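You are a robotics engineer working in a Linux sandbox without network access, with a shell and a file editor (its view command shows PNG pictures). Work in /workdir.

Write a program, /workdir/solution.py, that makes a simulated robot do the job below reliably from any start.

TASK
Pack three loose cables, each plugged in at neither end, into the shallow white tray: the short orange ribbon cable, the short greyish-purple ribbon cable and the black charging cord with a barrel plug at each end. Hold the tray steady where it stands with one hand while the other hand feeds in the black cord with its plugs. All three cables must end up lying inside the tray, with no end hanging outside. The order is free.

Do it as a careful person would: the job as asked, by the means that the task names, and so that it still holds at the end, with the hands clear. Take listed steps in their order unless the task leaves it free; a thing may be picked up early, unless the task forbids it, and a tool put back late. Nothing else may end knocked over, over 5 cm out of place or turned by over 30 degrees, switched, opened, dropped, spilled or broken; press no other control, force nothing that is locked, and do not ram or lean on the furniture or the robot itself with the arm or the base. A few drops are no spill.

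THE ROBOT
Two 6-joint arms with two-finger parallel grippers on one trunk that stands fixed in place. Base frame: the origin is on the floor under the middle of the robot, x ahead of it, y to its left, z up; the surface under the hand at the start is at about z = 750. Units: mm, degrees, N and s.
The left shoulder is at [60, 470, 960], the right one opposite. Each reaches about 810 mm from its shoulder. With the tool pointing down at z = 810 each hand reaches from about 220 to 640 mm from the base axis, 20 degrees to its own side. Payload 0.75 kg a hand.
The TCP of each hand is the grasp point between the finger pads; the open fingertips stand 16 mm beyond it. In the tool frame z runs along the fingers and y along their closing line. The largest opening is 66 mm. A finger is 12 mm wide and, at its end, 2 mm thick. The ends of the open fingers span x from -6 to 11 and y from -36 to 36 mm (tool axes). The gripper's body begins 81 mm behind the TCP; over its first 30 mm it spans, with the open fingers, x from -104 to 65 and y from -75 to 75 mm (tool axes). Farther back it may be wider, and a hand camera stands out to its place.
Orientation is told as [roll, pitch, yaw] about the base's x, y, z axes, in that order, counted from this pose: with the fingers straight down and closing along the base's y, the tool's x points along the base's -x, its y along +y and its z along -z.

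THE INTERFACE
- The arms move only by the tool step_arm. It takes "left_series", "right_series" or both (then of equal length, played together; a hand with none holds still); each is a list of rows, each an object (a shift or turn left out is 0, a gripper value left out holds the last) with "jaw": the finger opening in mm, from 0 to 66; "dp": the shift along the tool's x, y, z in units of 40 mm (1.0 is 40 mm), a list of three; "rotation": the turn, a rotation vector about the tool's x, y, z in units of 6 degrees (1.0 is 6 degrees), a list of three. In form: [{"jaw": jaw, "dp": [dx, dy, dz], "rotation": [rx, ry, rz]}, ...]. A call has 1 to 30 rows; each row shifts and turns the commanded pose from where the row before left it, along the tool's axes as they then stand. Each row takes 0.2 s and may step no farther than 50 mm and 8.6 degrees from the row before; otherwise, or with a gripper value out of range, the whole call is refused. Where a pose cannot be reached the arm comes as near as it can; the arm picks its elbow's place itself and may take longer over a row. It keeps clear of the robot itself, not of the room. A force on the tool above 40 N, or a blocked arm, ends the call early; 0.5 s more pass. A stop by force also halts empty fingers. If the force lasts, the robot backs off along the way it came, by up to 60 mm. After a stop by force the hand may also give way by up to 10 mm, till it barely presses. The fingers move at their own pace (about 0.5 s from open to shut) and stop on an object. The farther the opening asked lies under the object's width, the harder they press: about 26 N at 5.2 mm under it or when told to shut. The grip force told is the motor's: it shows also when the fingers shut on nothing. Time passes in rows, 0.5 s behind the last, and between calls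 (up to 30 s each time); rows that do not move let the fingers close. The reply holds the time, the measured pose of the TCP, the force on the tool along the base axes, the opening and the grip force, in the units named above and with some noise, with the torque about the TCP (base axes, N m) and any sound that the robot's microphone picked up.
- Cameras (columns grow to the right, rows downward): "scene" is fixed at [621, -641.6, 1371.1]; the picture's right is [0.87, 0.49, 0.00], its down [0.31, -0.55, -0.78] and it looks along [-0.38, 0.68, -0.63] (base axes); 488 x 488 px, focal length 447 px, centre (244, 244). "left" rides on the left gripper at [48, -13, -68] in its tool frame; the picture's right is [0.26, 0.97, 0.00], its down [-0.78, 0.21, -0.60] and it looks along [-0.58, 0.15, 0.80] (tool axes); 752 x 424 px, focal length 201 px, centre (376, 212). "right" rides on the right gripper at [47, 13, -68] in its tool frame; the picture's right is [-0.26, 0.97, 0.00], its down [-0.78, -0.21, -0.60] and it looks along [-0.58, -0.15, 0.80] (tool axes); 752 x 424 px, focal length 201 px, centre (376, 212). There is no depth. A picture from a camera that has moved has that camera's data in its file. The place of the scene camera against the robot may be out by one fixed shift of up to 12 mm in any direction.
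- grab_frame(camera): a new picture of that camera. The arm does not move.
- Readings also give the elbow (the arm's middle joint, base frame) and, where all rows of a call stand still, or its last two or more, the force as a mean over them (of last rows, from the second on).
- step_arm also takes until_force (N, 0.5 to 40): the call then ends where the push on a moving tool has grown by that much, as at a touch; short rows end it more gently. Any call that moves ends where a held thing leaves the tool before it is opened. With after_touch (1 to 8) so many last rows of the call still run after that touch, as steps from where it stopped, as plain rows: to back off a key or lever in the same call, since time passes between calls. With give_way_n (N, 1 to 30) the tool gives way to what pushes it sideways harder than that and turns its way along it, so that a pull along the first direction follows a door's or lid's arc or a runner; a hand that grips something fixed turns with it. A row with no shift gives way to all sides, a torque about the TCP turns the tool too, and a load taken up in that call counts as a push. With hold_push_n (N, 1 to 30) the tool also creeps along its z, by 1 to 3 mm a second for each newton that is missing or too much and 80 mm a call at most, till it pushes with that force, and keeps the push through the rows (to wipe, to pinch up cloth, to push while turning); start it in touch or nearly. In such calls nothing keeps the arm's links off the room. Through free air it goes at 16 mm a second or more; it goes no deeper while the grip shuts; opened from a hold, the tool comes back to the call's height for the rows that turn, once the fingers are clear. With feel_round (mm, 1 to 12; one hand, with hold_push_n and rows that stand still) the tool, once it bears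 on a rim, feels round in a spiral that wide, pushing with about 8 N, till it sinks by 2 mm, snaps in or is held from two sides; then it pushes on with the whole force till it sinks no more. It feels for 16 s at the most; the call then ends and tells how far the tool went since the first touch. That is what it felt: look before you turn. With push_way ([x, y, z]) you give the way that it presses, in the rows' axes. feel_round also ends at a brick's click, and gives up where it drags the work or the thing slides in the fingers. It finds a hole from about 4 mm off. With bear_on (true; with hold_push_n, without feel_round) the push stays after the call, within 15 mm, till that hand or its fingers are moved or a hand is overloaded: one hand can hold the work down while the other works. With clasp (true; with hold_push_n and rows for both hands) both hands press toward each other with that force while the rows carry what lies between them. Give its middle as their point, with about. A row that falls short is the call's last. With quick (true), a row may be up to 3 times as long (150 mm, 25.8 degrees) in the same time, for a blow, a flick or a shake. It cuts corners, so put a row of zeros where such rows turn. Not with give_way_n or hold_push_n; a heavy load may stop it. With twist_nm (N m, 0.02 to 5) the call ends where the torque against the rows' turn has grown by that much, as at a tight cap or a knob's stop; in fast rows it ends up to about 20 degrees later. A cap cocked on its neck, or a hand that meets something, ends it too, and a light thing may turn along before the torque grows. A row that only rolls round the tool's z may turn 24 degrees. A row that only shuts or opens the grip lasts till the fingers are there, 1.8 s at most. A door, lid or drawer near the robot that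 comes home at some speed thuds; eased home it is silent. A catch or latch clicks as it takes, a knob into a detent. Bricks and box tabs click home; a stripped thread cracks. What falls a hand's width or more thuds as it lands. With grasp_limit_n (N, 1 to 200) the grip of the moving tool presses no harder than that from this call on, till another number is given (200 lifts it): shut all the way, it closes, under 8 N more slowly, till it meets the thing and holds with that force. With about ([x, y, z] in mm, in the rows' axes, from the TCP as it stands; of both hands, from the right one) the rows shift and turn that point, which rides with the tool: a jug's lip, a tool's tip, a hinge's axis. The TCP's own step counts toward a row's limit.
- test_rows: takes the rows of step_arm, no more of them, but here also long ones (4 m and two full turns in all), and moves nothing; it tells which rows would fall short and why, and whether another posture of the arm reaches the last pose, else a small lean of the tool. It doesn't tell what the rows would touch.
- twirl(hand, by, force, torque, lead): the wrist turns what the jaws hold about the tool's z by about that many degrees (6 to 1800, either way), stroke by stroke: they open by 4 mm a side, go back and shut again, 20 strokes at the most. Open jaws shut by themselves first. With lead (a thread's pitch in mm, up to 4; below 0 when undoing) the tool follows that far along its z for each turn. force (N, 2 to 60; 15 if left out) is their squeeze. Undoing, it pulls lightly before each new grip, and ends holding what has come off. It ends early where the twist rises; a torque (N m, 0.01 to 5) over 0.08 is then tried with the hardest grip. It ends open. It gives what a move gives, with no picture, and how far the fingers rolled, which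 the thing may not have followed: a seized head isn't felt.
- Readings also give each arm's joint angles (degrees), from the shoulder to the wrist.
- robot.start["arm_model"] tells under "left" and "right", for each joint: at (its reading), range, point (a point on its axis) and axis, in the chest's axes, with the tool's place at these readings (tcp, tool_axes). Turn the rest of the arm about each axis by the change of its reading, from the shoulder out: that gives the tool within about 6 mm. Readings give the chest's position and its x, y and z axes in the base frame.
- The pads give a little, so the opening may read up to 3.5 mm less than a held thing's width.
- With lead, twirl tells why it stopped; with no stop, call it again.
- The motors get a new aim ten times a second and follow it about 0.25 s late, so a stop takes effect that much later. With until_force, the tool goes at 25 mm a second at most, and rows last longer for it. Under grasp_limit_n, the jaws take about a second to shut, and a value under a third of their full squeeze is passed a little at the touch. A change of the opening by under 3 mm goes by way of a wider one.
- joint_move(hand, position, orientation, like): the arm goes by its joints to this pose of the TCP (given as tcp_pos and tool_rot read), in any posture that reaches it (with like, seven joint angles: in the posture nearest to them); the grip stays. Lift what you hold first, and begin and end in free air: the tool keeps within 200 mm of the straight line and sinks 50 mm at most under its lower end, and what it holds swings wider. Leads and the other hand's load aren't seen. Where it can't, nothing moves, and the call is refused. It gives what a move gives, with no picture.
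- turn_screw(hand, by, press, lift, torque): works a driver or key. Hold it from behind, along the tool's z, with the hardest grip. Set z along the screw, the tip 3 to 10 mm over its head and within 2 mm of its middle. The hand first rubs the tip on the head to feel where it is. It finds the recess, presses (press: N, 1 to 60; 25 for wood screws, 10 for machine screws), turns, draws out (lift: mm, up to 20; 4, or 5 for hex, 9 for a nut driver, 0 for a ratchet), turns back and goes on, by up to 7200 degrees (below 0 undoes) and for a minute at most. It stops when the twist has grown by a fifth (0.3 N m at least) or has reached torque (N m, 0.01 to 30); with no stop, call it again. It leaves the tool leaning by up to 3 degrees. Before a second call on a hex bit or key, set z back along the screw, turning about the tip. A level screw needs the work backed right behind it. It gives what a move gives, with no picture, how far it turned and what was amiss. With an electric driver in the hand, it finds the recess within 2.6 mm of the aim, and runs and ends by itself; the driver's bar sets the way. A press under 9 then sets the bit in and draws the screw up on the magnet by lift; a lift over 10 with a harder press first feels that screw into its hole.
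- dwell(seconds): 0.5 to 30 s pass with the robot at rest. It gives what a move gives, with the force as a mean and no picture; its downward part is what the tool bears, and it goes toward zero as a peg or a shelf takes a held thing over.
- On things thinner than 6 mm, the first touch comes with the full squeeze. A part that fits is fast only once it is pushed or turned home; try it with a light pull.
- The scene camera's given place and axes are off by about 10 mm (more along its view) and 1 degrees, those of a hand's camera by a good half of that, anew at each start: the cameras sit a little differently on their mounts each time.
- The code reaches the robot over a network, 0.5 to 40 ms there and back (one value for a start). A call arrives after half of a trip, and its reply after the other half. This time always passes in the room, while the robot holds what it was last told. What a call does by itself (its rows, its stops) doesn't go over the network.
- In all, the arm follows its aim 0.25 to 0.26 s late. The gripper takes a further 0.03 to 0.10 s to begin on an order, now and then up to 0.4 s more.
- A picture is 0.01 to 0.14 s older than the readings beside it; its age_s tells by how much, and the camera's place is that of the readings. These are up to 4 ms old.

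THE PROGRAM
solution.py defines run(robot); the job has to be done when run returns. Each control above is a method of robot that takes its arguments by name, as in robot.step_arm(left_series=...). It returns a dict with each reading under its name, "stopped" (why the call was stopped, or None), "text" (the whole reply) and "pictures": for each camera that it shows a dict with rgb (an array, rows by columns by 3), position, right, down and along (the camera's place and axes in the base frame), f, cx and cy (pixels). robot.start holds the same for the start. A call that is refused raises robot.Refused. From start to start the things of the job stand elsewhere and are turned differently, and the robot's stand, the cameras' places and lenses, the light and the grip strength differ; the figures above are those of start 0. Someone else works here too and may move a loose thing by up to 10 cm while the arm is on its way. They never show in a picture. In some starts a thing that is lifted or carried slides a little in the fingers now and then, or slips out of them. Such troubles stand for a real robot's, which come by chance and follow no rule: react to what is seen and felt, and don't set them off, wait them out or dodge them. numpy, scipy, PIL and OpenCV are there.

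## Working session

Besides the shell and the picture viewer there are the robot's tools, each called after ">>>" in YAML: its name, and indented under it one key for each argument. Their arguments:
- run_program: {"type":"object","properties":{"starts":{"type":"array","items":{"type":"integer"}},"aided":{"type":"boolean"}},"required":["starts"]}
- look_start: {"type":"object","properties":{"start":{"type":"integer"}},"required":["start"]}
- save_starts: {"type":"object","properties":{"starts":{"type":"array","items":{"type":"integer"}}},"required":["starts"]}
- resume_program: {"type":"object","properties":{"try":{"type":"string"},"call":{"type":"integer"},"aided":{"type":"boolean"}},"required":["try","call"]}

Start 0 reads:
clock: 0.0
left_tcp_pos: [367.2, 200.2, 1025.3]
left_tool_rot: [0.4, 0.6, -0.1]
left_force: [-0.2, 1.0, -1.0]
left_torque: [0.0, -0.01, 0.04]
left_gripper_width: 65.9
left_grip_force: 0.0
left_joint angles: [41.3, 10.2, 0.0, 83.5, 0.1, 87.0, 41.1]
left_elbow: [141.1, 395.6, 1241.4]
right_tcp_pos: [323.2, -144.8, 1026.3]
right_tool_rot: [-0.6, 0.3, 0.0]
right_force: [0.6, -0.1, 0.0]
right_torque: [-0.06, 0.01, 0.0]
right_gripper_width: 66.2
right_grip_force: 0.1
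right_joint angles: [51.0, 12.1, 0.0, 80.8, 0.0, 87.8, 51.0]
right_elbow: [135.3, -375.3, 1238.8]
chest position: [0.2, -0.2, 960.1]
chest axes: [[1.0, -0.0002, 0.0], [0.0002, 1.0, 0.0], [0.0, 0.0, 1.0]]
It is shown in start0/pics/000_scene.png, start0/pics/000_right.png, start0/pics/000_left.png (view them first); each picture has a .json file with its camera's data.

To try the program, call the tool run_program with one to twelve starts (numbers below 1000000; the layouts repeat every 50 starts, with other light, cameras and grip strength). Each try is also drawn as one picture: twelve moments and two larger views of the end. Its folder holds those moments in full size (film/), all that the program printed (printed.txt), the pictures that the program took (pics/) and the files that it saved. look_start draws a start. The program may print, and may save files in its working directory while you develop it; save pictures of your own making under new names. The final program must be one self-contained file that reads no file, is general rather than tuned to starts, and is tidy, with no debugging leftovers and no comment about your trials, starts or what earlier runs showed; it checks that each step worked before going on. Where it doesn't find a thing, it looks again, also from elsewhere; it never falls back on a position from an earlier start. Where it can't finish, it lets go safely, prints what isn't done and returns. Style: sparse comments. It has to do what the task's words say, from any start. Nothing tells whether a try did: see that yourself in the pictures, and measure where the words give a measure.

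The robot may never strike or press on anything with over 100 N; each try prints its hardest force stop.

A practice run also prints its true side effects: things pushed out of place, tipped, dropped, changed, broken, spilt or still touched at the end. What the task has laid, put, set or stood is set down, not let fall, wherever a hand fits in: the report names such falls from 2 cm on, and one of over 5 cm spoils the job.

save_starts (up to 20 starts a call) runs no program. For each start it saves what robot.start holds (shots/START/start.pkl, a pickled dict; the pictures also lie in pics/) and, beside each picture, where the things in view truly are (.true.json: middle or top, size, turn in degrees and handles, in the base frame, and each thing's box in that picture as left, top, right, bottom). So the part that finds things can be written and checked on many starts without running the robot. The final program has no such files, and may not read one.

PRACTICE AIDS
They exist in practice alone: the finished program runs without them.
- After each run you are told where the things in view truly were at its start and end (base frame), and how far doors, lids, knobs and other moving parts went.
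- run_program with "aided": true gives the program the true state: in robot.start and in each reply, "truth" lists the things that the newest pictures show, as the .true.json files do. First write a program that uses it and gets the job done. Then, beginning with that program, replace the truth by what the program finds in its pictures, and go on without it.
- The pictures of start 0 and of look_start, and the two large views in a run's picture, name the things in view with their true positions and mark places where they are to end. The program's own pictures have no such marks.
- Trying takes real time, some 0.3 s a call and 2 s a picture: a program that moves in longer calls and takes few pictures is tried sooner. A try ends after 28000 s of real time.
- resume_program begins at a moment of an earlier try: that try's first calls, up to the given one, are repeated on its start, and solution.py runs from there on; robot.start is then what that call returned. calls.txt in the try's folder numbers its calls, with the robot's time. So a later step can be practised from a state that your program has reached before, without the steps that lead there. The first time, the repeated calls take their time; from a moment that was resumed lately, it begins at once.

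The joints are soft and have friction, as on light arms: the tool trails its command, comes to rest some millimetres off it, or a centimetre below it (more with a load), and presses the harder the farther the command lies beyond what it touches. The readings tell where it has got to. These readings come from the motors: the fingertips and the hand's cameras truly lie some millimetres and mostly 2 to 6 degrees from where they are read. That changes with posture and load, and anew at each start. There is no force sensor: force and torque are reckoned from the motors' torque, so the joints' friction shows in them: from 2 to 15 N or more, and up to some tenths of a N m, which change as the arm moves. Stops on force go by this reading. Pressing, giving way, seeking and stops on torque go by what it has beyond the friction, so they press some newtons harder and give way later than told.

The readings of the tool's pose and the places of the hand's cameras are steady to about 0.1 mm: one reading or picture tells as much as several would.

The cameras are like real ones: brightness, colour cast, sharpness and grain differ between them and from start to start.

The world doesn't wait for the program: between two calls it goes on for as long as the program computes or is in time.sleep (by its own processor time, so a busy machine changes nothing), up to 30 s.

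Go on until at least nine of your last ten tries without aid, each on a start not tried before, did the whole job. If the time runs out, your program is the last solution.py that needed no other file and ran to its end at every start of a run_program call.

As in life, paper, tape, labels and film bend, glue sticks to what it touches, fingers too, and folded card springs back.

```bash
cd /workdir; ls -laR . | head -50; cat start0/pics/*.json; nproc; free -g; python3 -c "import cv2, scipy, numpy; print(cv2.__version__, scipy.__version__, numpy.__version__)"; pip list 2>/dev/null
```

```text
.:
total 16
drwxr-xr-x  4 agent agent 4096 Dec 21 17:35 .
drwxr-xr-x 22 root  root  4096 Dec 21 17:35 ..
drwxr-xr-x  2 agent agent 4096 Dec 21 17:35 pics
drwxr-xr-x  3 agent agent 4096 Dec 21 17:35 start0

./pics:
total 8
drwxr-xr-x 2 agent agent 4096 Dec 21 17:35 .
drwxr-xr-x 4 agent agent 4096 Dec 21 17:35 ..

./start0:
total 12
drwxr-xr-x 3 agent agent 4096 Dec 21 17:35 .
drwxr-xr-x 4 agent agent 4096 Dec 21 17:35 ..
drwxr-xr-x 2 agent agent 4096 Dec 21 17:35 pics

./start0/pics:
total 1168
drwxr-xr-x 2 agent agent   4096 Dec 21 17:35 .
drwxr-xr-x 3 agent agent   4096 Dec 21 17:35 ..
-rw-r--r-- 1 agent agent    194 Jan  1  1970 000_left.json
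-rw-r--r-- 1 agent agent 431554 Jan  1  1970 000_left.png
-rw-r--r-- 1 agent agent    194 Jan  1  1970 000_right.json
-rw-r--r-- 1 agent agent 403790 Jan  1  1970 000_right.png
-rw-r--r-- 1 agent agent    194 Jan  1  1970 000_scene.json
-rw-r--r-- 1 agent agent 332291 Jan  1  1970 000_scene.png
{"position": [320.8, 187.1, 1093.5], "right": [-0.2544, 0.967, 0.0105], "down": [0.7823, 0.1994, 0.5901], "along": [0.5686, 0.1583, -0.8072], "f": 201.1, "cx": 376.0, "cy": 212.0, "age_s": 0.03}{"position": [276.0, -132.1, 1094.2], "right": [0.2563, 0.9666, -0.01], "down": [0.7791, -0.2005, 0.5938], "along": [0.572, -0.16, -0.8045], "f": 201.1, "cx": 376.0, "cy": 212.0, "age_s": 0.036}{"position": [621.0, -641.6, 1371.1], "right": [0.8717, 0.49, 0.0], "down": [0.3071, -0.5464, -0.7792], "along": [-0.3818, 0.6792, -0.6268], "f": 446.8, "cx": 244.0, "cy": 244.0, "age_s": 0.098}2
               total        used        free      shared  buff/cache   available
Mem:               3           0           3           0           0           3
Swap:              0           0           0
4.12.0 1.16.1 2.3.5
```

View /workdir/start0/pics/000_scene.png

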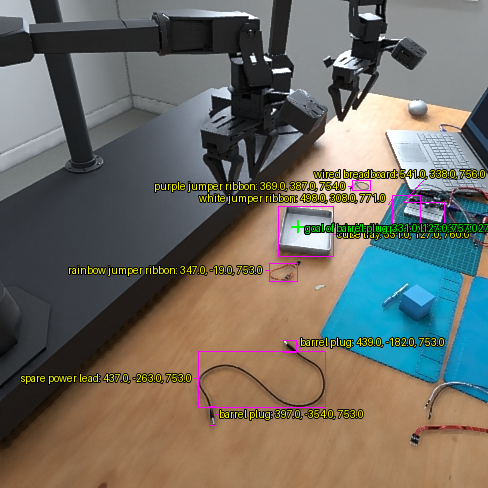

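View /workdir/start0/pics/000_right.png

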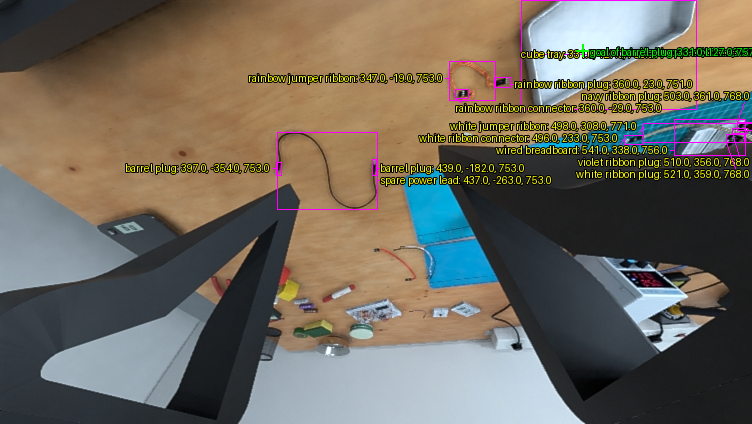

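View /workdir/start0/pics/000_left.png

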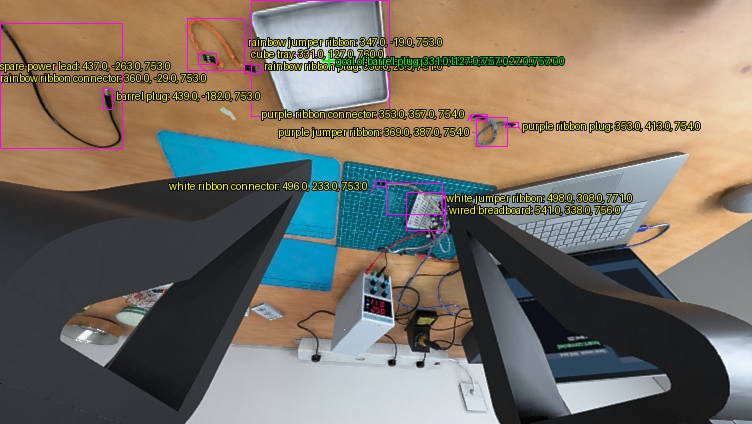

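>>> save_starts:
  starts: [0,1,2,3,4,5,6,7,8,9,10,11,12,13,14,15,16,17,18,19]

```text
shots/0: start.pkl, pics/000_scene.true.json, pics/000_right.true.json, pics/000_left.true.json
shots/1: start.pkl, pics/000_scene.true.json, pics/000_right.true.json, pics/000_left.true.json
shots/2: start.pkl, pics/000_scene.true.json, pics/000_right.true.json, pics/000_left.true.json
shots/3: start.pkl, pics/000_scene.true.json, pics/000_right.true.json, pics/000_left.true.json
shots/4: start.pkl, pics/000_scene.true.json, pics/000_right.true.json, pics/000_left.true.json
shots/5: start.pkl, pics/000_scene.true.json, pics/000_right.true.json, pics/000_left.true.json
shots/6: start.pkl, pics/000_scene.true.json, pics/000_right.true.json, pics/000_left.true.json
shots/7: start.pkl, pics/000_scene.true.json, pics/000_right.true.json, pics/000_left.true.json
shots/8: start.pkl, pics/000_scene.true.json, pics/000_right.true.json, pics/000_left.true.json
shots/9: start.pkl, pics/000_scene.true.json, pics/000_right.true.json, pics/000_left.true.json
shots/10: start.pkl, pics/000_scene.true.json, pics/000_right.true.json, pics/000_left.true.json
shots/11: start.pkl, pics/000_scene.true.json, pics/000_right.true.json, pics/000_left.true.json
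shots/12: start.pkl, pics/000_scene.true.json, pics/000_right.true.json, pics/000_left.true.json
shots/13: start.pkl, pics/000_scene.true.json, pics/000_right.true.json, pics/000_left.true.json
shots/14: start.pkl, pics/000_scene.true.json, pics/000_right.true.json, pics/000_left.true.json
shots/15: start.pkl, pics/000_scene.true.json, pics/000_right.true.json, pics/000_left.true.json
shots/16: start.pkl, pics/000_scene.true.json, pics/000_right.true.json, pics/000_left.true.json
shots/17: start.pkl, pics/000_scene.true.json, pics/000_right.true.json, pics/000_left.true.json
shots/18: start.pkl, pics/000_scene.true.json, pics/000_right.true.json, pics/000_left.true.json
shots/19: start.pkl, pics/000_scene.true.json, pics/000_right.true.json, pics/000_left.true.json
```

```bash
cd /workdir; ls -R shots/0; python3 -c "
import pickle, json
s=pickle.load(open('shots/0/start.pkl','rb'))
for k,v in s.items():
    if k=='pictures':
        for c,p in v.items(): print(c,{a:(b if a!='rgb' else b.shape) for a,b in p.items()})
    else: print(k,v)
for c in ['scene','left','right']:
    t=json.load(open(f'shots/0/pics/000_{c}.true.json'))
    print(c)
    print(json.dumps(t)[:4000])
"
```

```text
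shots/0:
pics
start.pkl

shots/0/pics:
000_left.json
000_left.png
000_left.true.json
000_right.json
000_right.png
000_right.true.json
000_scene.json
000_scene.png
000_scene.true.json
stopped None
text clock: 0.0
left_tcp_pos: [367.2, 200.2, 1025.3]
left_tool_rot: [0.4, 0.6, -0.1]
left_force: [-0.2, 1.0, -1.0]
left_torque: [0.0, -0.01, 0.04]
left_gripper_width: 65.9
left_grip_force: 0.0
left_joint angles: [41.3, 10.2, 0.0, 83.5, 0.1, 87.0, 41.1]
left_elbow: [141.1, 395.6, 1241.4]
right_tcp_pos: [323.2, -144.8, 1026.3]
right_tool_rot: [-0.6, 0.3, 0.0]
right_force: [0.7, -0.1, 0.0]
right_torque: [-0.06, 0.01, 0.0]
right_gripper_width: 66.2
right_grip_force: 0.1
right_joint angles: [51.0, 12.1, 0.0, 80.8, 0.0, 87.8, 51.0]
right_elbow: [135.3, -375.3, 1238.8]
chest position: [0.2, -0.2, 960.1]
chest axes: [[1.0, -0.0002, 0.0], [0.0002, 1.0, 0.0], [0.0, 0.0, 1.0]]
clock 0.0
left_tcp_pos [367.2, 200.2, 1025.3]
left_tool_rot [0.4, 0.6, -0.1]
left_force [-0.2, 1.0, -1.0]
left_torque [0.0, -0.01, 0.04]
left_gripper_width 65.9
left_grip_force 0.0
left_joint angles [41.3, 10.2, 0.0, 83.5, 0.1, 87.0, 41.1]
left_elbow [141.1, 395.6, 1241.4]
right_tcp_pos [323.2, -144.8, 1026.3]
right_tool_rot [-0.6, 0.3, 0.0]
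right_force [0.7, -0.1, 0.0]
right_torque [-0.06, 0.01, 0.0]
right_gripper_width 66.2
right_grip_force 0.1
right_joint angles [51.0, 12.1, 0.0, 80.8, 0.0, 87.8, 51.0]
right_elbow [135.3, -375.3, 1238.8]
chest position [0.2, -0.2, 960.1]
chest axes [[1.0, -0.0002, 0.0], [0.0002, 1.0, 0.0], [0.0, 0.0, 1.0]]
scene {'position': array([ 621. , -641.6, 1371.1]), 'right': array([0.8717, 0.49  , 0.    ]), 'down': array([ 0.3071, -0.5464, -0.7792]), 'along': array([-0.3818,  0.6792, -0.6268]), 'f': 446.8, 'cx': 244.0, 'cy': 244.0, 'age_s': 0.098, 'rgb': (488, 488, 3)}
right {'position': array([ 276. , -132.1, 1094.2]), 'right': array([ 0.2563,  0.9666, -0.01  ]), 'down': array([ 0.7791, -0.2005,  0.5938]), 'along': array([ 0.572 , -0.16  , -0.8045]), 'f': 201.1, 'cx': 376.0, 'cy': 212.0, 'age_s': 0.036, 'rgb': (424, 752, 3)}
left {'position': array([ 320.8,  187.1, 1093.5]), 'right': array([-0.2544,  0.967 ,  0.0105]), 'down': array([0.7823, 0.1994, 0.5901]), 'along': array([ 0.5686,  0.1583, -0.8072]), 'f': 201.1, 'cx': 376.0, 'cy': 212.0, 'age_s': 0.03, 'rgb': (424, 752, 3)}
arm_model {'left': {'at': [41.26, 10.24, 0.0, 83.5, 0.1, 87.0, 41.11], 'range': [[-175.0, 175.0], [-104.0, 70.0], [0.0, 0.0], [2.0, 178.0], [-175.0, 175.0], [-105.0, 126.0], [-175.0, 175.0]], 'point': [[60.0, 470.0, -48.1], [60.0, 470.0, 0.0], [60.0, 470.0, 0.0], [144.2, 396.2, 284.6], [294.2, 264.6, 271.6], [369.2, 198.8, 265.1], [368.1, 199.5, 160.3]], 'axis': [[0.0, 0.0, -1.0], [0.6594, 0.7518, 0.0], [0.0, 0.0, 0.0], [0.6594, 0.7518, 0.0], [-0.7502, 0.658, 0.0652], [0.6593, 0.7518, -0.0018], [0.0108, -0.0071, 0.9999]], 'slides': [False, False, False, False, False, False, False], 'tcp': [367.1, 200.2, 65.3], 'tool_axes': [[-0.9999, 0.0016, 0.01], [0.0017, 1.0, 0.0071], [-0.01, 0.0071, -0.9999]]}, 'right':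 {'at': [51.04, 12.06, 0.0, 80.79, -0.05, 87.82, 51.02], 'range': [[-175.0, 175.0], [-104.0, 70.0], [0.0, 0.0], [2.0, 178.0], [-175.0, 175.0], [-105.0, 126.0], [-175.0, 175.0]], 'point': [[60.0, -470.0, -48.0], [60.0, -470.0, 0.0], [60.0, -470.0, 0.0], [136.0, -376.0, 280.9], [261.6, -220.6, 271.0], [324.4, -143.0, 266.0], [323.7, -144.0, 161.3]], 'axis': [[0.0, 0.0, 1.0], [-0.7776, 0.6287, 0.0], [0.0, 0.0, 0.0], [-0.7776, 0.6287, 0.0], [0.628, 0.7766, -0.0498], [-0.7776, 0.6287, -0.0008], [-0.0067, -0.0097, -0.9999]], 'slides': [False, False, False, False, False, False, False], 'tcp': [323.1, -144.9, 66.3], 'tool_axes': [[-1.0, 0.0005, 0.0059], [0.0004, 1.0, -0.0097], [-0.006, -0.0097, -0.9999]]}}
scene
{"time_s": 0.0, "things": [{"name": "rainbow jumper ribbon", "centre": [347.0, -19.0, 753.0], "corners": [[369.0, -19.0, 754.0], [360.0, 16.0, 751.0], [323.0, -32.0, 752.0], [338.0, -43.0, 752.0]], "top_z": 759.0, "box": [269, 263, 298, 281]}, {"name": "cube tray", "centre": [331.0, 127.0, 760.0], "size": [150.0, 110.0, 20.0], "yaw": -70.0, "tilt": 0, "foot_top_z": [750.0, 770.0], "box": [278, 206, 333, 256]}, {"name": "purple jumper ribbon", "centre": [369.0, 387.0, 754.0], "corners": [[387.0, 376.0, 752.0], [388.0, 395.0, 754.0], [353.0, 406.0, 754.0], [353.0, 371.0, 754.0]], "top_z": 758.0, "box": [352, 180, 370, 190]}, {"name": "barrel plug", "centre": [439.0, -182.0, 753.0], "size": [29.0, 6.0, 6.0], "yaw": 162.0, "tilt": 1, "foot_top_z": [750.0, 756.0], "box": [283, 340, 296, 352]}, {"name": "barrel plug", "centre": [397.0, -354.0, 753.0], "size": [29.0, 6.0, 6.0], "yaw": -45.0, "tilt": 4, "foot_top_z": [750.0, 757.0], "box": [209, 406, 215, 425]}, {"name": "rainbow ribbon connector", "centre": [360.0, -29.0, 753.0], "size": [18.0, 8.0, 3.0], "yaw": -91.0, "tilt":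 7, "foot_top_z": [751.0, 756.0]}, {"name": "white ribbon connector", "centre": [496.0, 233.0, 753.0], "size": [22.0, 8.0, 3.0], "yaw": -85.0, "tilt": 0, "foot_top_z": [752.0, 755.0]}, {"name": "white jumper ribbon", "centre": [498.0, 308.0, 771.0], "corners": [[521.0, 359.0, 783.0], [521.0, 359.0, 783.0], [495.0, 245.0, 753.0], [495.0, 245.0, 753.0]], "top_z": 790.0, "box": [392, 195, 420, 228]}, {"name": "purple ribbon connector", "centre": [353.0, 357.0, 754.0], "size": [25.0, 8.0, 3.0], "yaw": -90.0, "tilt": 55, "foot_top_z": [750.0, 758.0]}, {"name": "spare power lead", "centre": [437.0, -263.0, 753.0], "corners": [[522.0, -240.0, 752.0], [453.0, -186.0, 753.0], [345.0, -304.0, 755.0], [386.0, -344.0, 753.0]], "top_z": 760.0, "box": [198, 351, 325, 407]}, {"name": "rainbow ribbon plug", "centre": [360.0, 23.0, 751.0], "size": [3.0, 8.0, 14.0], "yaw": -129.0, "tilt": 89, "foot_top_z": [750.0, 753.0]}, {"name": "navy ribbon plug", "centre": [503.0, 361.0, 768.0], "size": [3.0, 8.0, 14.0], "yaw": -89.0, "tilt": 0, "foot_top_z": [761.0, 775.0]}, {"name": "violet ribbon plug", "centre": [510.0, 356.0, 768.0], "size": [3.0, 5.0, 14.0], "yaw": -89.0, "tilt": 0, "foot_top_z": [761.0, 775.0]}, {"name": "white ribbon plug", "centre": [521.0, 359.0, 768.0], "size": [3.0, 8.0, 14.0], "yaw": -89.0, "tilt": 0, "foot_top_z": [761.0, 775.0]}, {"name": "purple ribbon plug", "centre": [353.0, 413.0, 754.0], "size": [3.0, 8.0, 14.0], "yaw": 180.0, "tilt": 90, "foot_top_z": [750.0, 758.0]}, {"name": "wired breadboard", "centre": [541.0, 338.0, 756.0], "size": [55.0, 84.0, 9.0], "yaw": -89.0, "tilt": 0, "foot_top_z": [752.0, 761.0], "box": [403, 202, 444, 225]}]}
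left
{"time_s": 0.0, "things": [{"name": "rainbow jumper ribbon", "centre": [347.0, -19.0, 753.0], "corners": [[369.0, -19.0, 754.0], [360.0, 16.0, 751.0], [323.0, -32.0, 752.0], [338.0, -43.0, 752.0]], "top_z": 759.0, "box": [187, 18, 244, 70]}, {"name": "cube tray", "centre": [331.0, 127.0, 760.0], "size": [150.0, 110.0, 20.0], "yaw": -70.0, "tilt": 0, "foot_top_z": [750.0, 770.0], "box": [251, 0, 389, 116]}, {"name": "purple jumper ribbon", "centre": [369.0, 387.0, 754.0], "corners": [[387.0, 376.0, 752.0], [388.0, 395.0, 754.0], [353.0, 406.0, 754.0], [353.0, 371.0, 754.0]], "top_z": 758.0, "box": [476, 118, 507, 146]}, {"name": "barrel plug", "centre": [439.0, -182.0, 753.0], "size": [29.0, 6.0, 6.0], "yaw": 162.0, "tilt": 1, "foot_top_z": [750.0, 756.0], "box": [103, 88, 112, 109]}, {"name": "barrel plug", "centre": [397.0, -354.0, 753.0], "size": [29.0, 6.0, 6.0], "yaw": -45.0, "tilt": 4, "foot_top_z": [750.0, 757.0]}, {"name": "rainbow ribbon connector", "centre": [360.0, -29.0, 753.0], "size": [18.0, 8.0, 3.0], "yaw": -91.0, "tilt": 7, "foot_top_z": [751.0, 756.0], "box": [198, 53, 216, 64]}, {"name": "white ribbon connector", "centre": [496.0, 233.0, 753.0], "size": [22.0, 8.0, 3.0], "yaw": -85.0, "tilt": 0, "foot_top_z": [752.0, 755.0], "box": [374, 181, 386, 186]}, {"name": "white jumper ribbon", "centre": [498.0, 308.0, 771.0], "corners": [[521.0, 359.0, 783.0], [521.0, 359.0, 783.0], [495.0, 245.0, 753.0], [495.0, 245.0, 753.0]], "top_z": 790.0, "box": [386, 183, 442, 214]}, {"name": "purple ribbon connector", "centre": [353.0, 357.0, 754.0], "size": [25.0, 8.0, 3.0], "yaw": -90.0, "tilt": 55, "foot_top_z": [750.0, 758.0], "box": [470, 114, 487, 120]}, {"name": "spare power lead", "centre": [437.0, -263.0, 753.0], "corners": [[522.0, -240.0, 752.0], [453.0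, -186.0, 753.0], [345.0, -304.0, 755.0], [386.0, -344.0, 753.0]], "top_z": 760.0, "box": [0, 23, 122, 148]}, {"name": "rainbow ribbon plug", "centre": [360.0, 23.0, 751.0], "size": [3.0, 8.0, 14.0], "yaw": -129.0, "tilt": 89, "foot_top_z": [750.0, 753.0], "box": [244, 64, 260, 73]}, {"name": "navy ribbon plug", "centre": [503.0, 361.0, 768.0], "size": [3.0, 8.0, 14.0], "yaw": -89.0, "tilt": 0, "foot_top_z": [761.0, 775.0]}, {"name": "violet ribbon plug", "centre": [510.0, 356.0, 768.0], "size": [3.0, 5.0, 14.0], "yaw": -89.0, "tilt": 0, "foot_top_z": [761.0, 775.0]}, {"name": "white ribbon plug", "centre": [521.0, 359.0, 768.0], "size": [3.0, 8.0, 14.0], "yaw": -89.0, "tilt": 0, "foot_top_z": [761.0, 775.0]}, {"name": "purple ribbon plug", "centre": [353.0, 413.0, 754.0], "size": [3.0, 8.0, 14.0], "yaw": 180.0, "tilt": 90, "foot_top_z": [750.0, 758.0], "box": [505, 122, 518, 127]}, {"name": "wired breadboard", "centre": [541.0, 338.0, 756.0], "size": [55.0, 84.0, 9.0], "yaw": -89.0, "tilt": 0, "foot_top_z": [752.0, 761.0], "box": [406, 192, 445, 230]}]}
right
{"time_s": 0.0, "things": [{"name": "rainbow jumper ribbon", "centre": [347.0, -19.0, 753.0], "corners": [[369.0, -19.0, 754.0], [360.0, 16.0, 751.0], [323.0, -32.0, 752.0], [338.0, -43.0, 752.0]], "top_z": 759.0, "box": [449, 61, 495, 100]}, {"name": "cube tray", "centre": [331.0, 127.0, 760.0], "size": [150.0, 110.0, 20.0], "yaw": -70.0, "tilt": 0, "foot_top_z": [750.0, 770.0], "box": [521, 0, 696, 109]}, {"name": "purple jumper ribbon", "centre": [369.0, 387.0, 754.0], "corners": [[387.0, 376.0, 752.0], [388.0, 395.0, 754.0], [353.0, 406.0, 754.0], [353.0, 371.0, 754.0]], "top_z": 758.0}, {"name": "barrel plug", "centre": [439.0, -182.0, 753.0], "size": [29.0, 6.0, 6.0], "yaw": 162.0, "tilt": 1, "foot_top_z": [750.0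, 756.0], "box": [372, 159, 376, 175]}, {"name": "barrel plug", "centre": [397.0, -354.0, 753.0], "size": [29.0, 6.0, 6.0], "yaw": -45.0, "tilt": 4, "foot_top_z": [750.0, 757.0], "box": [276, 162, 281, 175]}, {"name": "rainbow ribbon connector", "centre": [360.0, -29.0, 753.0], "size": [18.0, 8.0, 3.0], "yaw": -91.0, "tilt": 7, "foot_top_z": [751.0, 756.0], "box": [455, 89, 468, 98]}, {"name": "white ribbon connector", "centre": [496.0, 233.0, 753.0], "size": [22.0, 8.0, 3.0], "yaw": -85.0, "tilt": 0, "foot_top_z": [752.0, 755.0], "box": [624, 135, 643, 144]}, {"name": "white jumper ribbon", "centre": [498.0, 308.0, 771.0], "corners": [[521.0, 359.0, 783.0], [521.0, 359.0, 783.0], [495.0, 245.0, 753.0], [495.0, 245.0, 753.0]], "top_z": 790.0, "box": [643, 123, 752, 142]}, {"name": "purple ribbon connector", "centre": [353.0, 357.0, 754.0], "size": [25.0, 8.0, 3.0], "yaw": -90.0, "tilt": 55, "foot_top_z": [750.0, 758.0]}, {"name": "spare power lead", "centre": [437.0, -263.0, 753.0], "corners": [[522.0, -240.0, 752.0], [453.0, -186.0, 753.0], [345.0, -304.0, 755.0], [386.0, -344.0, 753.0]], "top_z": 760.0, "box": [277, 132, 377, 209]}, {"name": "rainbow ribbon plug", "centre": [360.0, 23.0, 751.0], "size": [3.0, 8.0, 14.0], "yaw": -129.0, "tilt": 89, "foot_top_z": [750.0, 753.0], "box": [494, 77, 510, 87]}, {"name": "navy ribbon plug", "centre": [503.0, 361.0, 768.0], "size": [3.0, 8.0, 14.0], "yaw": -89.0, "tilt": 0, "foot_top_z": [761.0, 775.0], "box": [737, 122, 752, 130]}, {"name": "violet ribbon plug", "centre": [510.0, 356.0, 768.0], "size": [3.0, 5.0, 14.0], "yaw": -89.0, "tilt": 0, "foot_top_z": [761.0, 775.0], "box": [732, 128, 747, 133]}, {"name": "white ribbon plug", "centre": [521.0, 359.0, 768.0], "size": [3.0, 8.0, 14.0], "yaw": -89.0, "tilt": 0, "foot_top_z":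 [761.0, 775.0], "box": [726, 134, 744, 142]}, {"name": "purple ribbon plug", "centre": [353.0, 413.0, 754.0], "size": [3.0, 8.0, 14.0], "yaw": 180.0, "tilt": 90, "foot_top_z": [750.0, 758.0]}, {"name": "wired breadboard", "centre": [541.0, 338.0, 756.0], "size": [55.0, 84.0, 9.0], "yaw": -89.0, "tilt": 0, "foot_top_z": [752.0, 761.0], "box": [674, 119, 745, 155]}]}
```

>>> save_starts:
  starts: [20,21,22,23,24,25,26,27,28,29]

```text
shots/20: start.pkl, pics/000_scene.true.json, pics/000_right.true.json, pics/000_left.true.json
shots/21: start.pkl, pics/000_scene.true.json, pics/000_right.true.json, pics/000_left.true.json
shots/22: start.pkl, pics/000_scene.true.json, pics/000_right.true.json, pics/000_left.true.json
shots/23: start.pkl, pics/000_scene.true.json, pics/000_right.true.json, pics/000_left.true.json
shots/24: start.pkl, pics/000_scene.true.json, pics/000_right.true.json, pics/000_left.true.json
shots/25: start.pkl, pics/000_scene.true.json, pics/000_right.true.json, pics/000_left.true.json
shots/26: start.pkl, pics/000_scene.true.json, pics/000_right.true.json, pics/000_left.true.json
shots/27: start.pkl, pics/000_scene.true.json, pics/000_right.true.json, pics/000_left.true.json
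shots/28: start.pkl, pics/000_scene.true.json, pics/000_right.true.json, pics/000_left.true.json
shots/29: start.pkl, pics/000_scene.true.json, pics/000_right.true.json, pics/000_left.true.json
```

```bash
cd /workdir; mkdir -p v; python3 -c "
import pickle, json, numpy as np, cv2
ims=[]
for i in range(20):
    s=pickle.load(open(f'shots/{i}/start.pkl','rb'))
    im=s['pictures']['scene']['rgb'][:,:,::-1].copy()
    cv2.putText(im,str(i),(5,20),0,0.7,(0,255,255),2)
    ims.append(im)
    T={}
    for c in ['scene','left','right']:
        for t in json.load(open(f'shots/{i}/pics/000_{c}.true.json'))['things']:
            T[t['name']+str(t['centre'])]=t
    print(i,s['left_tcp_pos'],s['right_tcp_pos'],s['chest position'], s['pictures']['scene']['position'],s['pictures']['scene']['f'],s['pictures']['left']['f'])
    for k,t in T.items():
        if any(w in k for w in ['tray','rainbow jum','purple jum','barrel','spare','breadb']):
            print('   ',t['name'],t['centre'],t.get('size'),t.get('yaw'),t.get('corners'))
for j in range(0,20,6):
    a=ims[j:j+6]
    while len(a)<6:a.append(a[0]*0)
    cv2.imwrite(f'v/sc{j}.png',np.vstack([np.hstack(a[:3]),np.hstack(a[3:])]))
"
```

```text
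0 [367.2, 200.2, 1025.3] [323.2, -144.8, 1026.3] [0.2, -0.2, 960.1] [ 621.  -641.6 1371.1] 446.8 201.1
    rainbow jumper ribbon [347.0, -19.0, 753.0] None None [[369.0, -19.0, 754.0], [360.0, 16.0, 751.0], [323.0, -32.0, 752.0], [338.0, -43.0, 752.0]]
    cube tray [331.0, 127.0, 760.0] [150.0, 110.0, 20.0] -70.0 None
    purple jumper ribbon [369.0, 387.0, 754.0] None None [[387.0, 376.0, 752.0], [388.0, 395.0, 754.0], [353.0, 406.0, 754.0], [353.0, 371.0, 754.0]]
    barrel plug [439.0, -182.0, 753.0] [29.0, 6.0, 6.0] 162.0 None
    barrel plug [397.0, -354.0, 753.0] [29.0, 6.0, 6.0] -45.0 None
    spare power lead [437.0, -263.0, 753.0] None None [[522.0, -240.0, 752.0], [453.0, -186.0, 753.0], [345.0, -304.0, 755.0], [386.0, -344.0, 753.0]]
    wired breadboard [541.0, 338.0, 756.0] [55.0, 84.0, 9.0] -89.0 None
1 [374.7, 344.4, 978.6] [352.9, -25.1, 987.4] [-0.0, -0.0, 960.1] [ 642.  -491.  1365.2] 406.0 201.1
    rainbow jumper ribbon [346.0, 34.0, 756.0] None None [[369.0, 33.0, 757.0], [360.0, 66.0, 751.0], [320.0, 23.0, 754.0], [329.0, 14.0, 759.0]]
    cube tray [276.0, 219.0, 760.0] [150.0, 110.0, 20.0] -75.0 None
    purple jumper ribbon [369.0, 437.0, 754.0] None None [[387.0, 426.0, 752.0], [388.0, 445.0, 754.0], [352.0, 456.0, 754.0], [352.0, 421.0, 754.0]]
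    barrel plug [382.0, -16.0, 753.0] [29.0, 6.0, 6.0] -148.0 None
    barrel plug [268.0, -123.0, 755.0] [29.0, 6.0, 6.0] -37.0 None
    spare power lead [311.0, -4.0, 756.0] None None [[423.0, 24.0, 755.0], [385.0, 52.0, 767.0], [218.0, -70.0, 756.0], [256.0, -114.0, 752.0]]
2 [318.0, 156.0, 1029.3] [330.5, -127.2, 1049.8] [0.1, -0.1, 960.1] [ 895.2  260.3 1557. ] 491.5 201.1
    rainbow jumper ribbon [446.0, -16.0, 756.0] None None [[469.0, -17.0, 757.0], [460.0, 16.0, 751.0], [420.0, -27.0, 754.0], [429.0, -36.0, 758.0]]
    cube tray [363.0, 144.0, 760.0] [150.0, 110.0, 20.0] 163.0 None
    purple jumper ribbon [469.0, 387.0, 754.0] None None [[487.0, 376.0, 752.0], [488.0, 395.0, 754.0], [452.0, 406.0, 754.0], [452.0, 371.0, 754.0]]
    barrel plug [581.0, -157.0, 753.0] [29.0, 6.0, 6.0] -70.0 None
    barrel plug [437.0, -337.0, 753.0] [29.0, 6.0, 6.0] -61.0 None
    spare power lead [451.0, -179.0, 753.0] None None [[576.0, -142.0, 753.0], [495.0, -103.0, 752.0], [394.0, -237.0, 752.0], [430.0, -324.0, 753.0]]
3 [309.4, 173.0, 1063.2] [334.0, -118.4, 1054.5] [-0.2, -0.1, 959.7] [1029.1 -197.5 1371. ] 410.5 201.1
    rainbow jumper ribbon [443.0, -11.0, 757.0] None None [[467.0, -16.0, 760.0], [460.0, 16.0, 751.0], [416.0, -9.0, 754.0], [423.0, -26.0, 762.0]]
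    cube tray [412.0, 105.0, 760.0] [150.0, 110.0, 20.0] -9.0 None
    purple jumper ribbon [469.0, 387.0, 754.0] None None [[487.0, 376.0, 752.0], [488.0, 395.0, 754.0], [452.0, 406.0, 754.0], [452.0, 371.0, 754.0]]
    barrel plug [479.0, -45.0, 753.0] [29.0, 6.0, 6.0] 93.0 None
    barrel plug [295.0, -240.0, 753.0] [29.0, 6.0, 6.0] -114.0 None
    spare power lead [399.0, -146.0, 753.0] None None [[490.0, -146.0, 752.0], [480.0, -59.0, 753.0], [307.0, -149.0, 753.0], [301.0, -226.0, 753.0]]
4 [337.1, 108.8, 983.6] [357.3, -217.5, 1011.4] [-0.1, -0.0, 960.0] [ 608.4 -472.6 1509.2] 384.3 201.1
    rainbow jumper ribbon [402.0, -38.0, 756.0] None None [[420.0, -45.0, 757.0], [395.0, -15.0, 762.0], [379.0, -24.0, 756.0], [410.0, -69.0, 751.0]]
    cube tray [413.0, 47.0, 760.0] [150.0, 110.0, 20.0] 178.0 None
    purple jumper ribbon [419.0, 337.0, 754.0] None None [[437.0, 326.0, 752.0], [438.0, 345.0, 754.0], [402.0, 356.0, 754.0], [403.0, 321.0, 754.0]]
    barrel plug [493.0, -236.0, 753.0] [29.0, 6.0, 6.0] -96.0 None
    barrel plug [258.0, -260.0, 753.0] [29.0, 6.0, 6.0] -104.0 None
    spare power lead [372.0, -156.0, 753.0] None None [[494.0, -221.0, 753.0], [446.0, -129.0, 752.0], [301.0, -142.0, 752.0], [262.0, -246.0, 753.0]]
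    wired breadboard [591.0, 288.0, 756.0] [55.0, 84.0, 9.0] -89.0 None
5 [365.3, 203.7, 983.1] [344.8, -80.8, 1020.5] [0.1, 0.0, 960.1] [ 772.2 -349.7 1394.7] 408.0 201.1
    rainbow jumper ribbon [362.0, -15.0, 763.0] None None [[380.0, -32.0, 768.0], [360.0, 16.0, 751.0], [347.0, 7.0, 755.0], [362.0, -34.0, 761.0]]
    cube tray [334.0, 153.0, 760.0] [150.0, 110.0, 20.0] -40.0 None
    purple jumper ribbon [369.0, 387.0, 754.0] None None [[387.0, 376.0, 752.0], [388.0, 395.0, 754.0], [352.0, 406.0, 754.0], [352.0, 371.0, 754.0]]
    barrel plug [448.0, 5.0, 753.0] [29.0, 6.0, 6.0] -5.0 None
    barrel plug [292.0, -145.0, 753.0] [29.0, 6.0, 6.0] 94.0 None
    spare power lead [371.0, -123.0, 753.0] None None [[433.0, 6.0, 753.0], [416.0, 6.0, 753.0], [294.0, -167.0, 756.0], [368.0, -214.0, 752.0]]
6 [385.3, 162.0, 981.1] [336.8, -108.4, 1023.2] [-0.1, 0.1, 960.1] [ 652.4 -527.8 1354.3] 405.4 201.1
    rainbow jumper ribbon [346.0, -66.0, 756.0] None None [[369.0, -67.0, 757.0], [360.0, -34.0, 751.0], [320.0, -77.0, 754.0], [329.0, -86.0, 758.0]]
    cube tray [257.0, 141.0, 760.0] [150.0, 110.0, 20.0] 95.0 None
    purple jumper ribbon [369.0, 337.0, 754.0] None None [[387.0, 326.0, 752.0], [388.0, 345.0, 754.0], [352.0, 356.0, 754.0], [353.0, 321.0, 754.0]]
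    barrel plug [447.0, -89.0, 753.0] [29.0, 6.0, 6.0] 66.0 None
    barrel plug [258.0, -219.0, 753.0] [29.0, 6.0, 6.0] -49.0 None
    spare power lead [314.0, -146.0, 753.0] None None [[425.0, -154.0, 752.0], [441.0, -103.0, 753.0], [224.0, -128.0, 752.0], [248.0, -208.0, 753.0]]
    wired breadboard [541.0, 288.0, 756.0] [55.0, 84.0, 9.0] -89.0 None
7 [353.3, 224.6, 1082.0] [347.8, -67.3, 1029.4] [0.1, 0.1, 960.0] [ 753.2 -121.2 1525.9] 439.0 201.1
    rainbow jumper ribbon [380.0, -50.0, 760.0] None None [[405.0, -57.0, 763.0], [402.0, -44.0, 776.0], [360.0, -35.0, 752.0], [361.0, -69.0, 752.0]]
    cube tray [280.0, 164.0, 760.0] [150.0, 110.0, 20.0] -161.0 None
    purple jumper ribbon [369.0, 337.0, 754.0] None None [[387.0, 326.0, 752.0], [388.0, 345.0, 754.0], [352.0, 356.0, 754.0], [353.0, 321.0, 754.0]]
    barrel plug [435.0, -91.0, 753.0] [29.0, 6.0, 6.0] -53.0 None
    barrel plug [331.0, -173.0, 753.0] [29.0, 6.0, 6.0] 114.0 None
    spare power lead [363.0, -102.0, 753.0] None None [[386.0, -194.0, 755.0], [379.0, -24.0, 752.0], [322.0, -32.0, 753.0], [346.0, -200.0, 759.0]]
8 [315.4, 162.2, 1058.6] [332.4, -121.4, 1006.5] [0.0, 0.1, 960.2] [ 744.   327.7 1557.7] 487.9 201.1
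    rainbow jumper ribbon [396.0, -66.0, 756.0] None None [[419.0, -67.0, 757.0], [410.0, -34.0, 751.0], [370.0, -77.0, 754.0], [379.0, -86.0, 758.0]]
    cube tray [327.0, 147.0, 760.0] [150.0, 110.0, 20.0] -54.0 None
    purple jumper ribbon [419.0, 337.0, 754.0] None None [[437.0, 326.0, 752.0], [438.0, 345.0, 754.0], [402.0, 356.0, 754.0], [402.0, 321.0, 754.0]]
    barrel plug [438.0, -217.0, 753.0] [29.0, 6.0, 6.0] -22.0 None
    barrel plug [293.0, -252.0, 753.0] [29.0, 6.0, 6.0] -49.0 None
    spare power lead [300.0, -165.0, 753.0] None None [[425.0, -212.0, 753.0], [334.0, -120.0, 752.0], [231.0, -141.0, 752.0], [246.0, -219.0, 757.0]]
9 [323.8, 143.1, 1032.1] [323.4, -144.7, 1054.5] [-0.0, -0.0, 959.9] [ 944.9 -349.  1334.5] 415.7 201.1
    rainbow jumper ribbon [383.0, -65.0, 756.0] None None [[408.0, -85.0, 762.0], [362.0, -35.0, 754.0], [362.0, -48.0, 756.0], [404.0, -87.0, 756.0]]
    cube tray [377.0, 123.0, 760.0] [150.0, 110.0, 20.0] -113.0 None
    purple jumper ribbon [369.0, 337.0, 754.0] None None [[387.0, 326.0, 752.0], [388.0, 345.0, 754.0], [352.0, 356.0, 754.0], [353.0, 321.0, 754.0]]
    barrel plug [409.0, -209.0, 753.0] [29.0, 6.0, 6.0] -22.0 None
    barrel plug [382.0, -342.0, 753.0] [29.0, 6.0, 6.0] 75.0 None
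    spare power lead [320.0, -295.0, 753.0] None None [[396.0, -204.0, 753.0], [295.0, -220.0, 752.0], [297.0, -360.0, 752.0], [365.0, -396.0, 757.0]]
    wired breadboard [541.0, 288.0, 756.0] [55.0, 84.0, 9.0] -89.0 None
10 [306.1, 179.1, 1072.0] [376.7, -181.3, 1006.2] [-0.1, -0.1, 959.9] [ 827.4 -309.6 1505.7] 376.8 201.1
    rainbow jumper ribbon [396.0, -16.0, 756.0] None None [[419.0, -17.0, 757.0], [410.0, 16.0, 751.0], [370.0, -27.0, 754.0], [379.0, -36.0, 758.0]]
    cube tray [333.0, 151.0, 760.0] [150.0, 110.0, 20.0] 6.0 None
    purple jumper ribbon [419.0, 387.0, 754.0] None None [[437.0, 376.0, 752.0], [438.0, 395.0, 754.0], [402.0, 406.0, 754.0], [403.0, 371.0, 754.0]]
    barrel plug [485.0, -168.0, 753.0] [29.0, 6.0, 6.0] 177.0 None
    barrel plug [389.0, -306.0, 753.0] [29.0, 6.0, 6.0] 144.0 None
    spare power lead [524.0, -277.0, 753.0] None None [[581.0, -242.0, 752.0], [500.0, -169.0, 753.0], [401.0, -314.0, 753.0], [518.0, -344.0, 752.0]]
11 [329.9, 129.8, 1058.6] [313.9, -165.0, 1086.7] [-0.0, -0.0, 960.1] [1161.9 -359.  1616.2] 628.9 201.1
    rainbow jumper ribbon [399.0, -68.0, 755.0] None None [[420.0, -66.0, 757.0], [409.0, -34.0, 751.0], [378.0, -85.0, 754.0], [394.0, -94.0, 759.0]]
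    cube tray [391.0, 70.0, 760.0] [150.0, 110.0, 20.0] 177.0 None
    purple jumper ribbon [419.0, 337.0, 754.0] None None [[437.0, 326.0, 752.0], [438.0, 345.0, 754.0], [402.0, 356.0, 754.0], [403.0, 321.0, 754.0]]
    barrel plug [513.0, -216.0, 753.0] [29.0, 6.0, 6.0] 173.0 None
    barrel plug [327.0, -251.0, 753.0] [29.0, 6.0, 6.0] 162.0 None
    spare power lead [482.0, -290.0, 753.0] None None [[555.0, -296.0, 752.0], [563.0, -223.0, 752.0], [341.0, -255.0, 753.0], [435.0, -328.0, 752.0]]
    wired breadboard [591.0, 288.0, 756.0] [55.0, 84.0, 9.0] -89.0 None
12 [319.6, 153.4, 1020.8] [379.7, -174.5, 1000.4] [0.1, -0.1, 960.0] [ 993.3  276.6 1359.5] 472.7 201.1
    rainbow jumper ribbon [359.0, -9.0, 767.0] None None [[372.0, 4.0, 753.0], [361.0, 16.0, 752.0], [344.0, -20.0, 787.0], [360.0, -30.0, 768.0]]
    cube tray [351.0, 129.0, 760.0] [150.0, 110.0, 20.0] 139.0 None
    purple jumper ribbon [369.0, 387.0, 754.0] None None [[387.0, 376.0, 752.0], [388.0, 395.0, 754.0], [352.0, 406.0, 754.0], [353.0, 371.0, 754.0]]
    barrel plug [415.0, -216.0, 753.0] [29.0, 6.0, 6.0] 137.0 None
    barrel plug [351.0, -359.0, 753.0] [29.0, 6.0, 6.0] 130.0 None
    spare power lead [464.0, -345.0, 753.0] None None [[521.0, -326.0, 752.0], [426.0, -227.0, 753.0], [360.0, -370.0, 753.0], [467.0, -416.0, 752.0]]
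13 [370.7, 193.7, 1004.4] [322.3, -147.9, 1063.5] [0.1, 0.1, 960.0] [ 894.4  232.1 1511.6] 487.3 201.1
    rainbow jumper ribbon [395.0, -8.0, 757.0] None None [[415.0, -22.0, 761.0], [410.0, 16.0, 751.0], [374.0, 5.0, 751.0], [377.0, -19.0, 760.0]]
    cube tray [358.0, 134.0, 760.0] [150.0, 110.0, 20.0] 8.0 None
    purple jumper ribbon [419.0, 387.0, 754.0] None None [[437.0, 376.0, 752.0], [438.0, 395.0, 754.0], [402.0, 406.0, 754.0], [403.0, 371.0, 754.0]]
    barrel plug [479.0, -108.0, 753.0] [29.0, 6.0, 6.0] -106.0 None
    barrel plug [435.0, -293.0, 753.0] [29.0, 6.0, 6.0] -46.0 None
    spare power lead [412.0, -132.0, 753.0] None None [[487.0, -58.0, 752.0], [416.0, -43.0, 752.0], [394.0, -252.0, 758.0], [425.0, -282.0, 753.0]]
    wired breadboard [591.0, 338.0, 756.0] [55.0, 84.0, 9.0] -89.0 None
14 [326.7, 138.0, 1042.1] [325.4, -139.1, 1014.7] [-0.0, 0.0, 960.0] [ 740.   425.3 1496.9] 530.1 201.1
    rainbow jumper ribbon [396.0, -66.0, 756.0] None None [[419.0, -67.0, 757.0], [410.0, -34.0, 751.0], [370.0, -77.0, 754.0], [379.0, -86.0, 758.0]]
    cube tray [300.0, 86.0, 760.0] [150.0, 110.0, 20.0] 42.0 None
    purple jumper ribbon [419.0, 337.0, 754.0] None None [[437.0, 326.0, 752.0], [438.0, 345.0, 754.0], [402.0, 356.0, 754.0], [403.0, 321.0, 754.0]]
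    barrel plug [493.0, -67.0, 753.0] [29.0, 6.0, 6.0] 127.0 None
    barrel plug [340.0, -183.0, 753.0] [29.0, 6.0, 6.0] 34.0 None
    spare power lead [418.0, -204.0, 753.0] None None [[512.0, -121.0, 752.0], [502.0, -79.0, 753.0], [309.0, -218.0, 761.0], [352.0, -268.0, 752.0]]
15 [367.3, 200.1, 1033.9] [338.4, -102.2, 986.6] [0.1, -0.0, 960.2] [ 979.9  104.7 1378.5] 489.1 201.1
    rainbow jumper ribbon [350.0, -4.0, 754.0] None None [[373.0, -7.0, 756.0], [329.0, 8.0, 752.0], [322.0, -3.0, 751.0], [360.0, -23.0, 752.0]]
    cube tray [354.0, 135.0, 760.0] [150.0, 110.0, 20.0] 31.0 None
    purple jumper ribbon [369.0, 387.0, 754.0] None None [[387.0, 376.0, 752.0], [388.0, 395.0, 754.0], [352.0, 406.0, 754.0], [352.0, 371.0, 754.0]]
    barrel plug [416.0, -31.0, 753.0] [29.0, 6.0, 6.0] -69.0 None
    barrel plug [301.0, -214.0, 753.0] [29.0, 6.0, 6.0] -66.0 None
    spare power lead [293.0, -60.0, 753.0] None None [[411.0, -17.0, 753.0], [310.0, 10.0, 752.0], [233.0, -86.0, 752.0], [295.0, -201.0, 753.0]]
16 [309.6, 172.5, 1064.8] [347.9, -64.6, 1024.7] [-0.0, 0.1, 960.0] [ 715.6  314.1 1604.7] 592.1 201.1
    rainbow jumper ribbon [351.0, -20.0, 753.0] None None [[360.0, 16.0, 751.0], [360.0, 16.0, 751.0], [332.0, -38.0, 751.0], [355.0, -45.0, 754.0]]
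    cube tray [331.0, 212.0, 760.0] [150.0, 110.0, 20.0] -161.0 None
    purple jumper ribbon [369.0, 387.0, 754.0] None None [[387.0, 376.0, 752.0], [388.0, 395.0, 754.0], [352.0, 406.0, 754.0], [353.0, 371.0, 754.0]]
    barrel plug [380.0, -32.0, 753.0] [29.0, 6.0, 6.0] -96.0 None
    barrel plug [333.0, -257.0, 753.0] [29.0, 6.0, 6.0] -47.0 None
    spare power lead [303.0, -89.0, 753.0] None None [[379.0, 9.0, 753.0], [331.0, 16.0, 754.0], [290.0, -218.0, 757.0], [322.0, -246.0, 753.0]]
17 [347.6, 233.4, 1074.9] [284.9, -54.8, 1035.2] [0.1, 0.0, 960.1] [ 796.4  299.1 1587.1] 503.6 201.1
    rainbow jumper ribbon [393.0, -10.0, 753.0] None None [[418.0, -20.0, 752.0], [410.0, 16.0, 751.0], [369.0, 1.0, 752.0], [373.0, -23.0, 752.0]]
    cube tray [294.0, 141.0, 760.0] [150.0, 110.0, 20.0] 104.0 None
    purple jumper ribbon [419.0, 387.0, 754.0] None None [[437.0, 376.0, 752.0], [438.0, 395.0, 754.0], [402.0, 406.0, 754.0], [403.0, 371.0, 754.0]]
    barrel plug [431.0, -38.0, 753.0] [29.0, 6.0, 6.0] -67.0 None
    barrel plug [294.0, -249.0, 753.0] [29.0, 6.0, 6.0] 58.0 None
    spare power lead [345.0, -147.0, 753.0] None None [[425.0, -25.0, 753.0], [399.0, -6.0, 756.0], [281.0, -277.0, 758.0], [301.0, -288.0, 752.0]]
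    wired breadboard [591.0, 338.0, 756.0] [55.0, 84.0, 9.0] -89.0 None
18 [449.2, 364.2, 1017.4] [349.0, -55.1, 981.0] [-0.1, 0.1, 959.9] [  16.8 -339.  1526.2] 482.8 201.1
    rainbow jumper ribbon [350.0, 31.0, 756.0] None None [[360.0, 66.0, 751.0], [360.0, 66.0, 751.0], [331.0, 13.0, 754.0], [346.0, 4.0, 761.0]]
    cube tray [345.0, 168.0, 760.0] [150.0, 110.0, 20.0] -76.0 None
    purple jumper ribbon [369.0, 437.0, 754.0] None None [[387.0, 426.0, 752.0], [388.0, 445.0, 754.0], [352.0, 456.0, 754.0], [353.0, 421.0, 754.0]]
    barrel plug [383.0, -14.0, 753.0] [29.0, 6.0, 6.0] -123.0 None
    barrel plug [278.0, -82.0, 753.0] [29.0, 6.0, 6.0] 151.0 None
    spare power lead [413.0, -52.0, 754.0] None None [[477.0, -37.0, 754.0], [426.0, 37.0, 752.0], [291.0, -89.0, 753.0], [383.0, -116.0, 752.0]]
19 [345.2, 236.4, 1050.8] [352.9, -17.3, 985.1] [0.1, -0.1, 959.9] [ 960.1  100.4 1493.1] 474.4 201.1
    rainbow jumper ribbon [396.0, 34.0, 756.0] None None [[419.0, 33.0, 757.0], [410.0, 66.0, 751.0], [371.0, 30.0, 752.0], [379.0, 14.0, 758.0]]
    cube tray [395.0, 253.0, 760.0] [150.0, 110.0, 20.0] -20.0 None
    purple jumper ribbon [419.0, 437.0, 754.0] None None [[437.0, 426.0, 752.0], [438.0, 445.0, 754.0], [402.0, 456.0, 754.0], [402.0, 421.0, 754.0]]
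    barrel plug [470.0, -39.0, 753.0] [29.0, 6.0, 6.0] -74.0 None
    barrel plug [259.0, -190.0, 753.0] [29.0, 6.0, 6.0] -107.0 None
    spare power lead [325.0, -39.0, 753.0] None None [[466.0, -24.0, 753.0], [429.0, 8.0, 752.0], [259.0, -44.0, 752.0], [263.0, -176.0, 753.0]]
```

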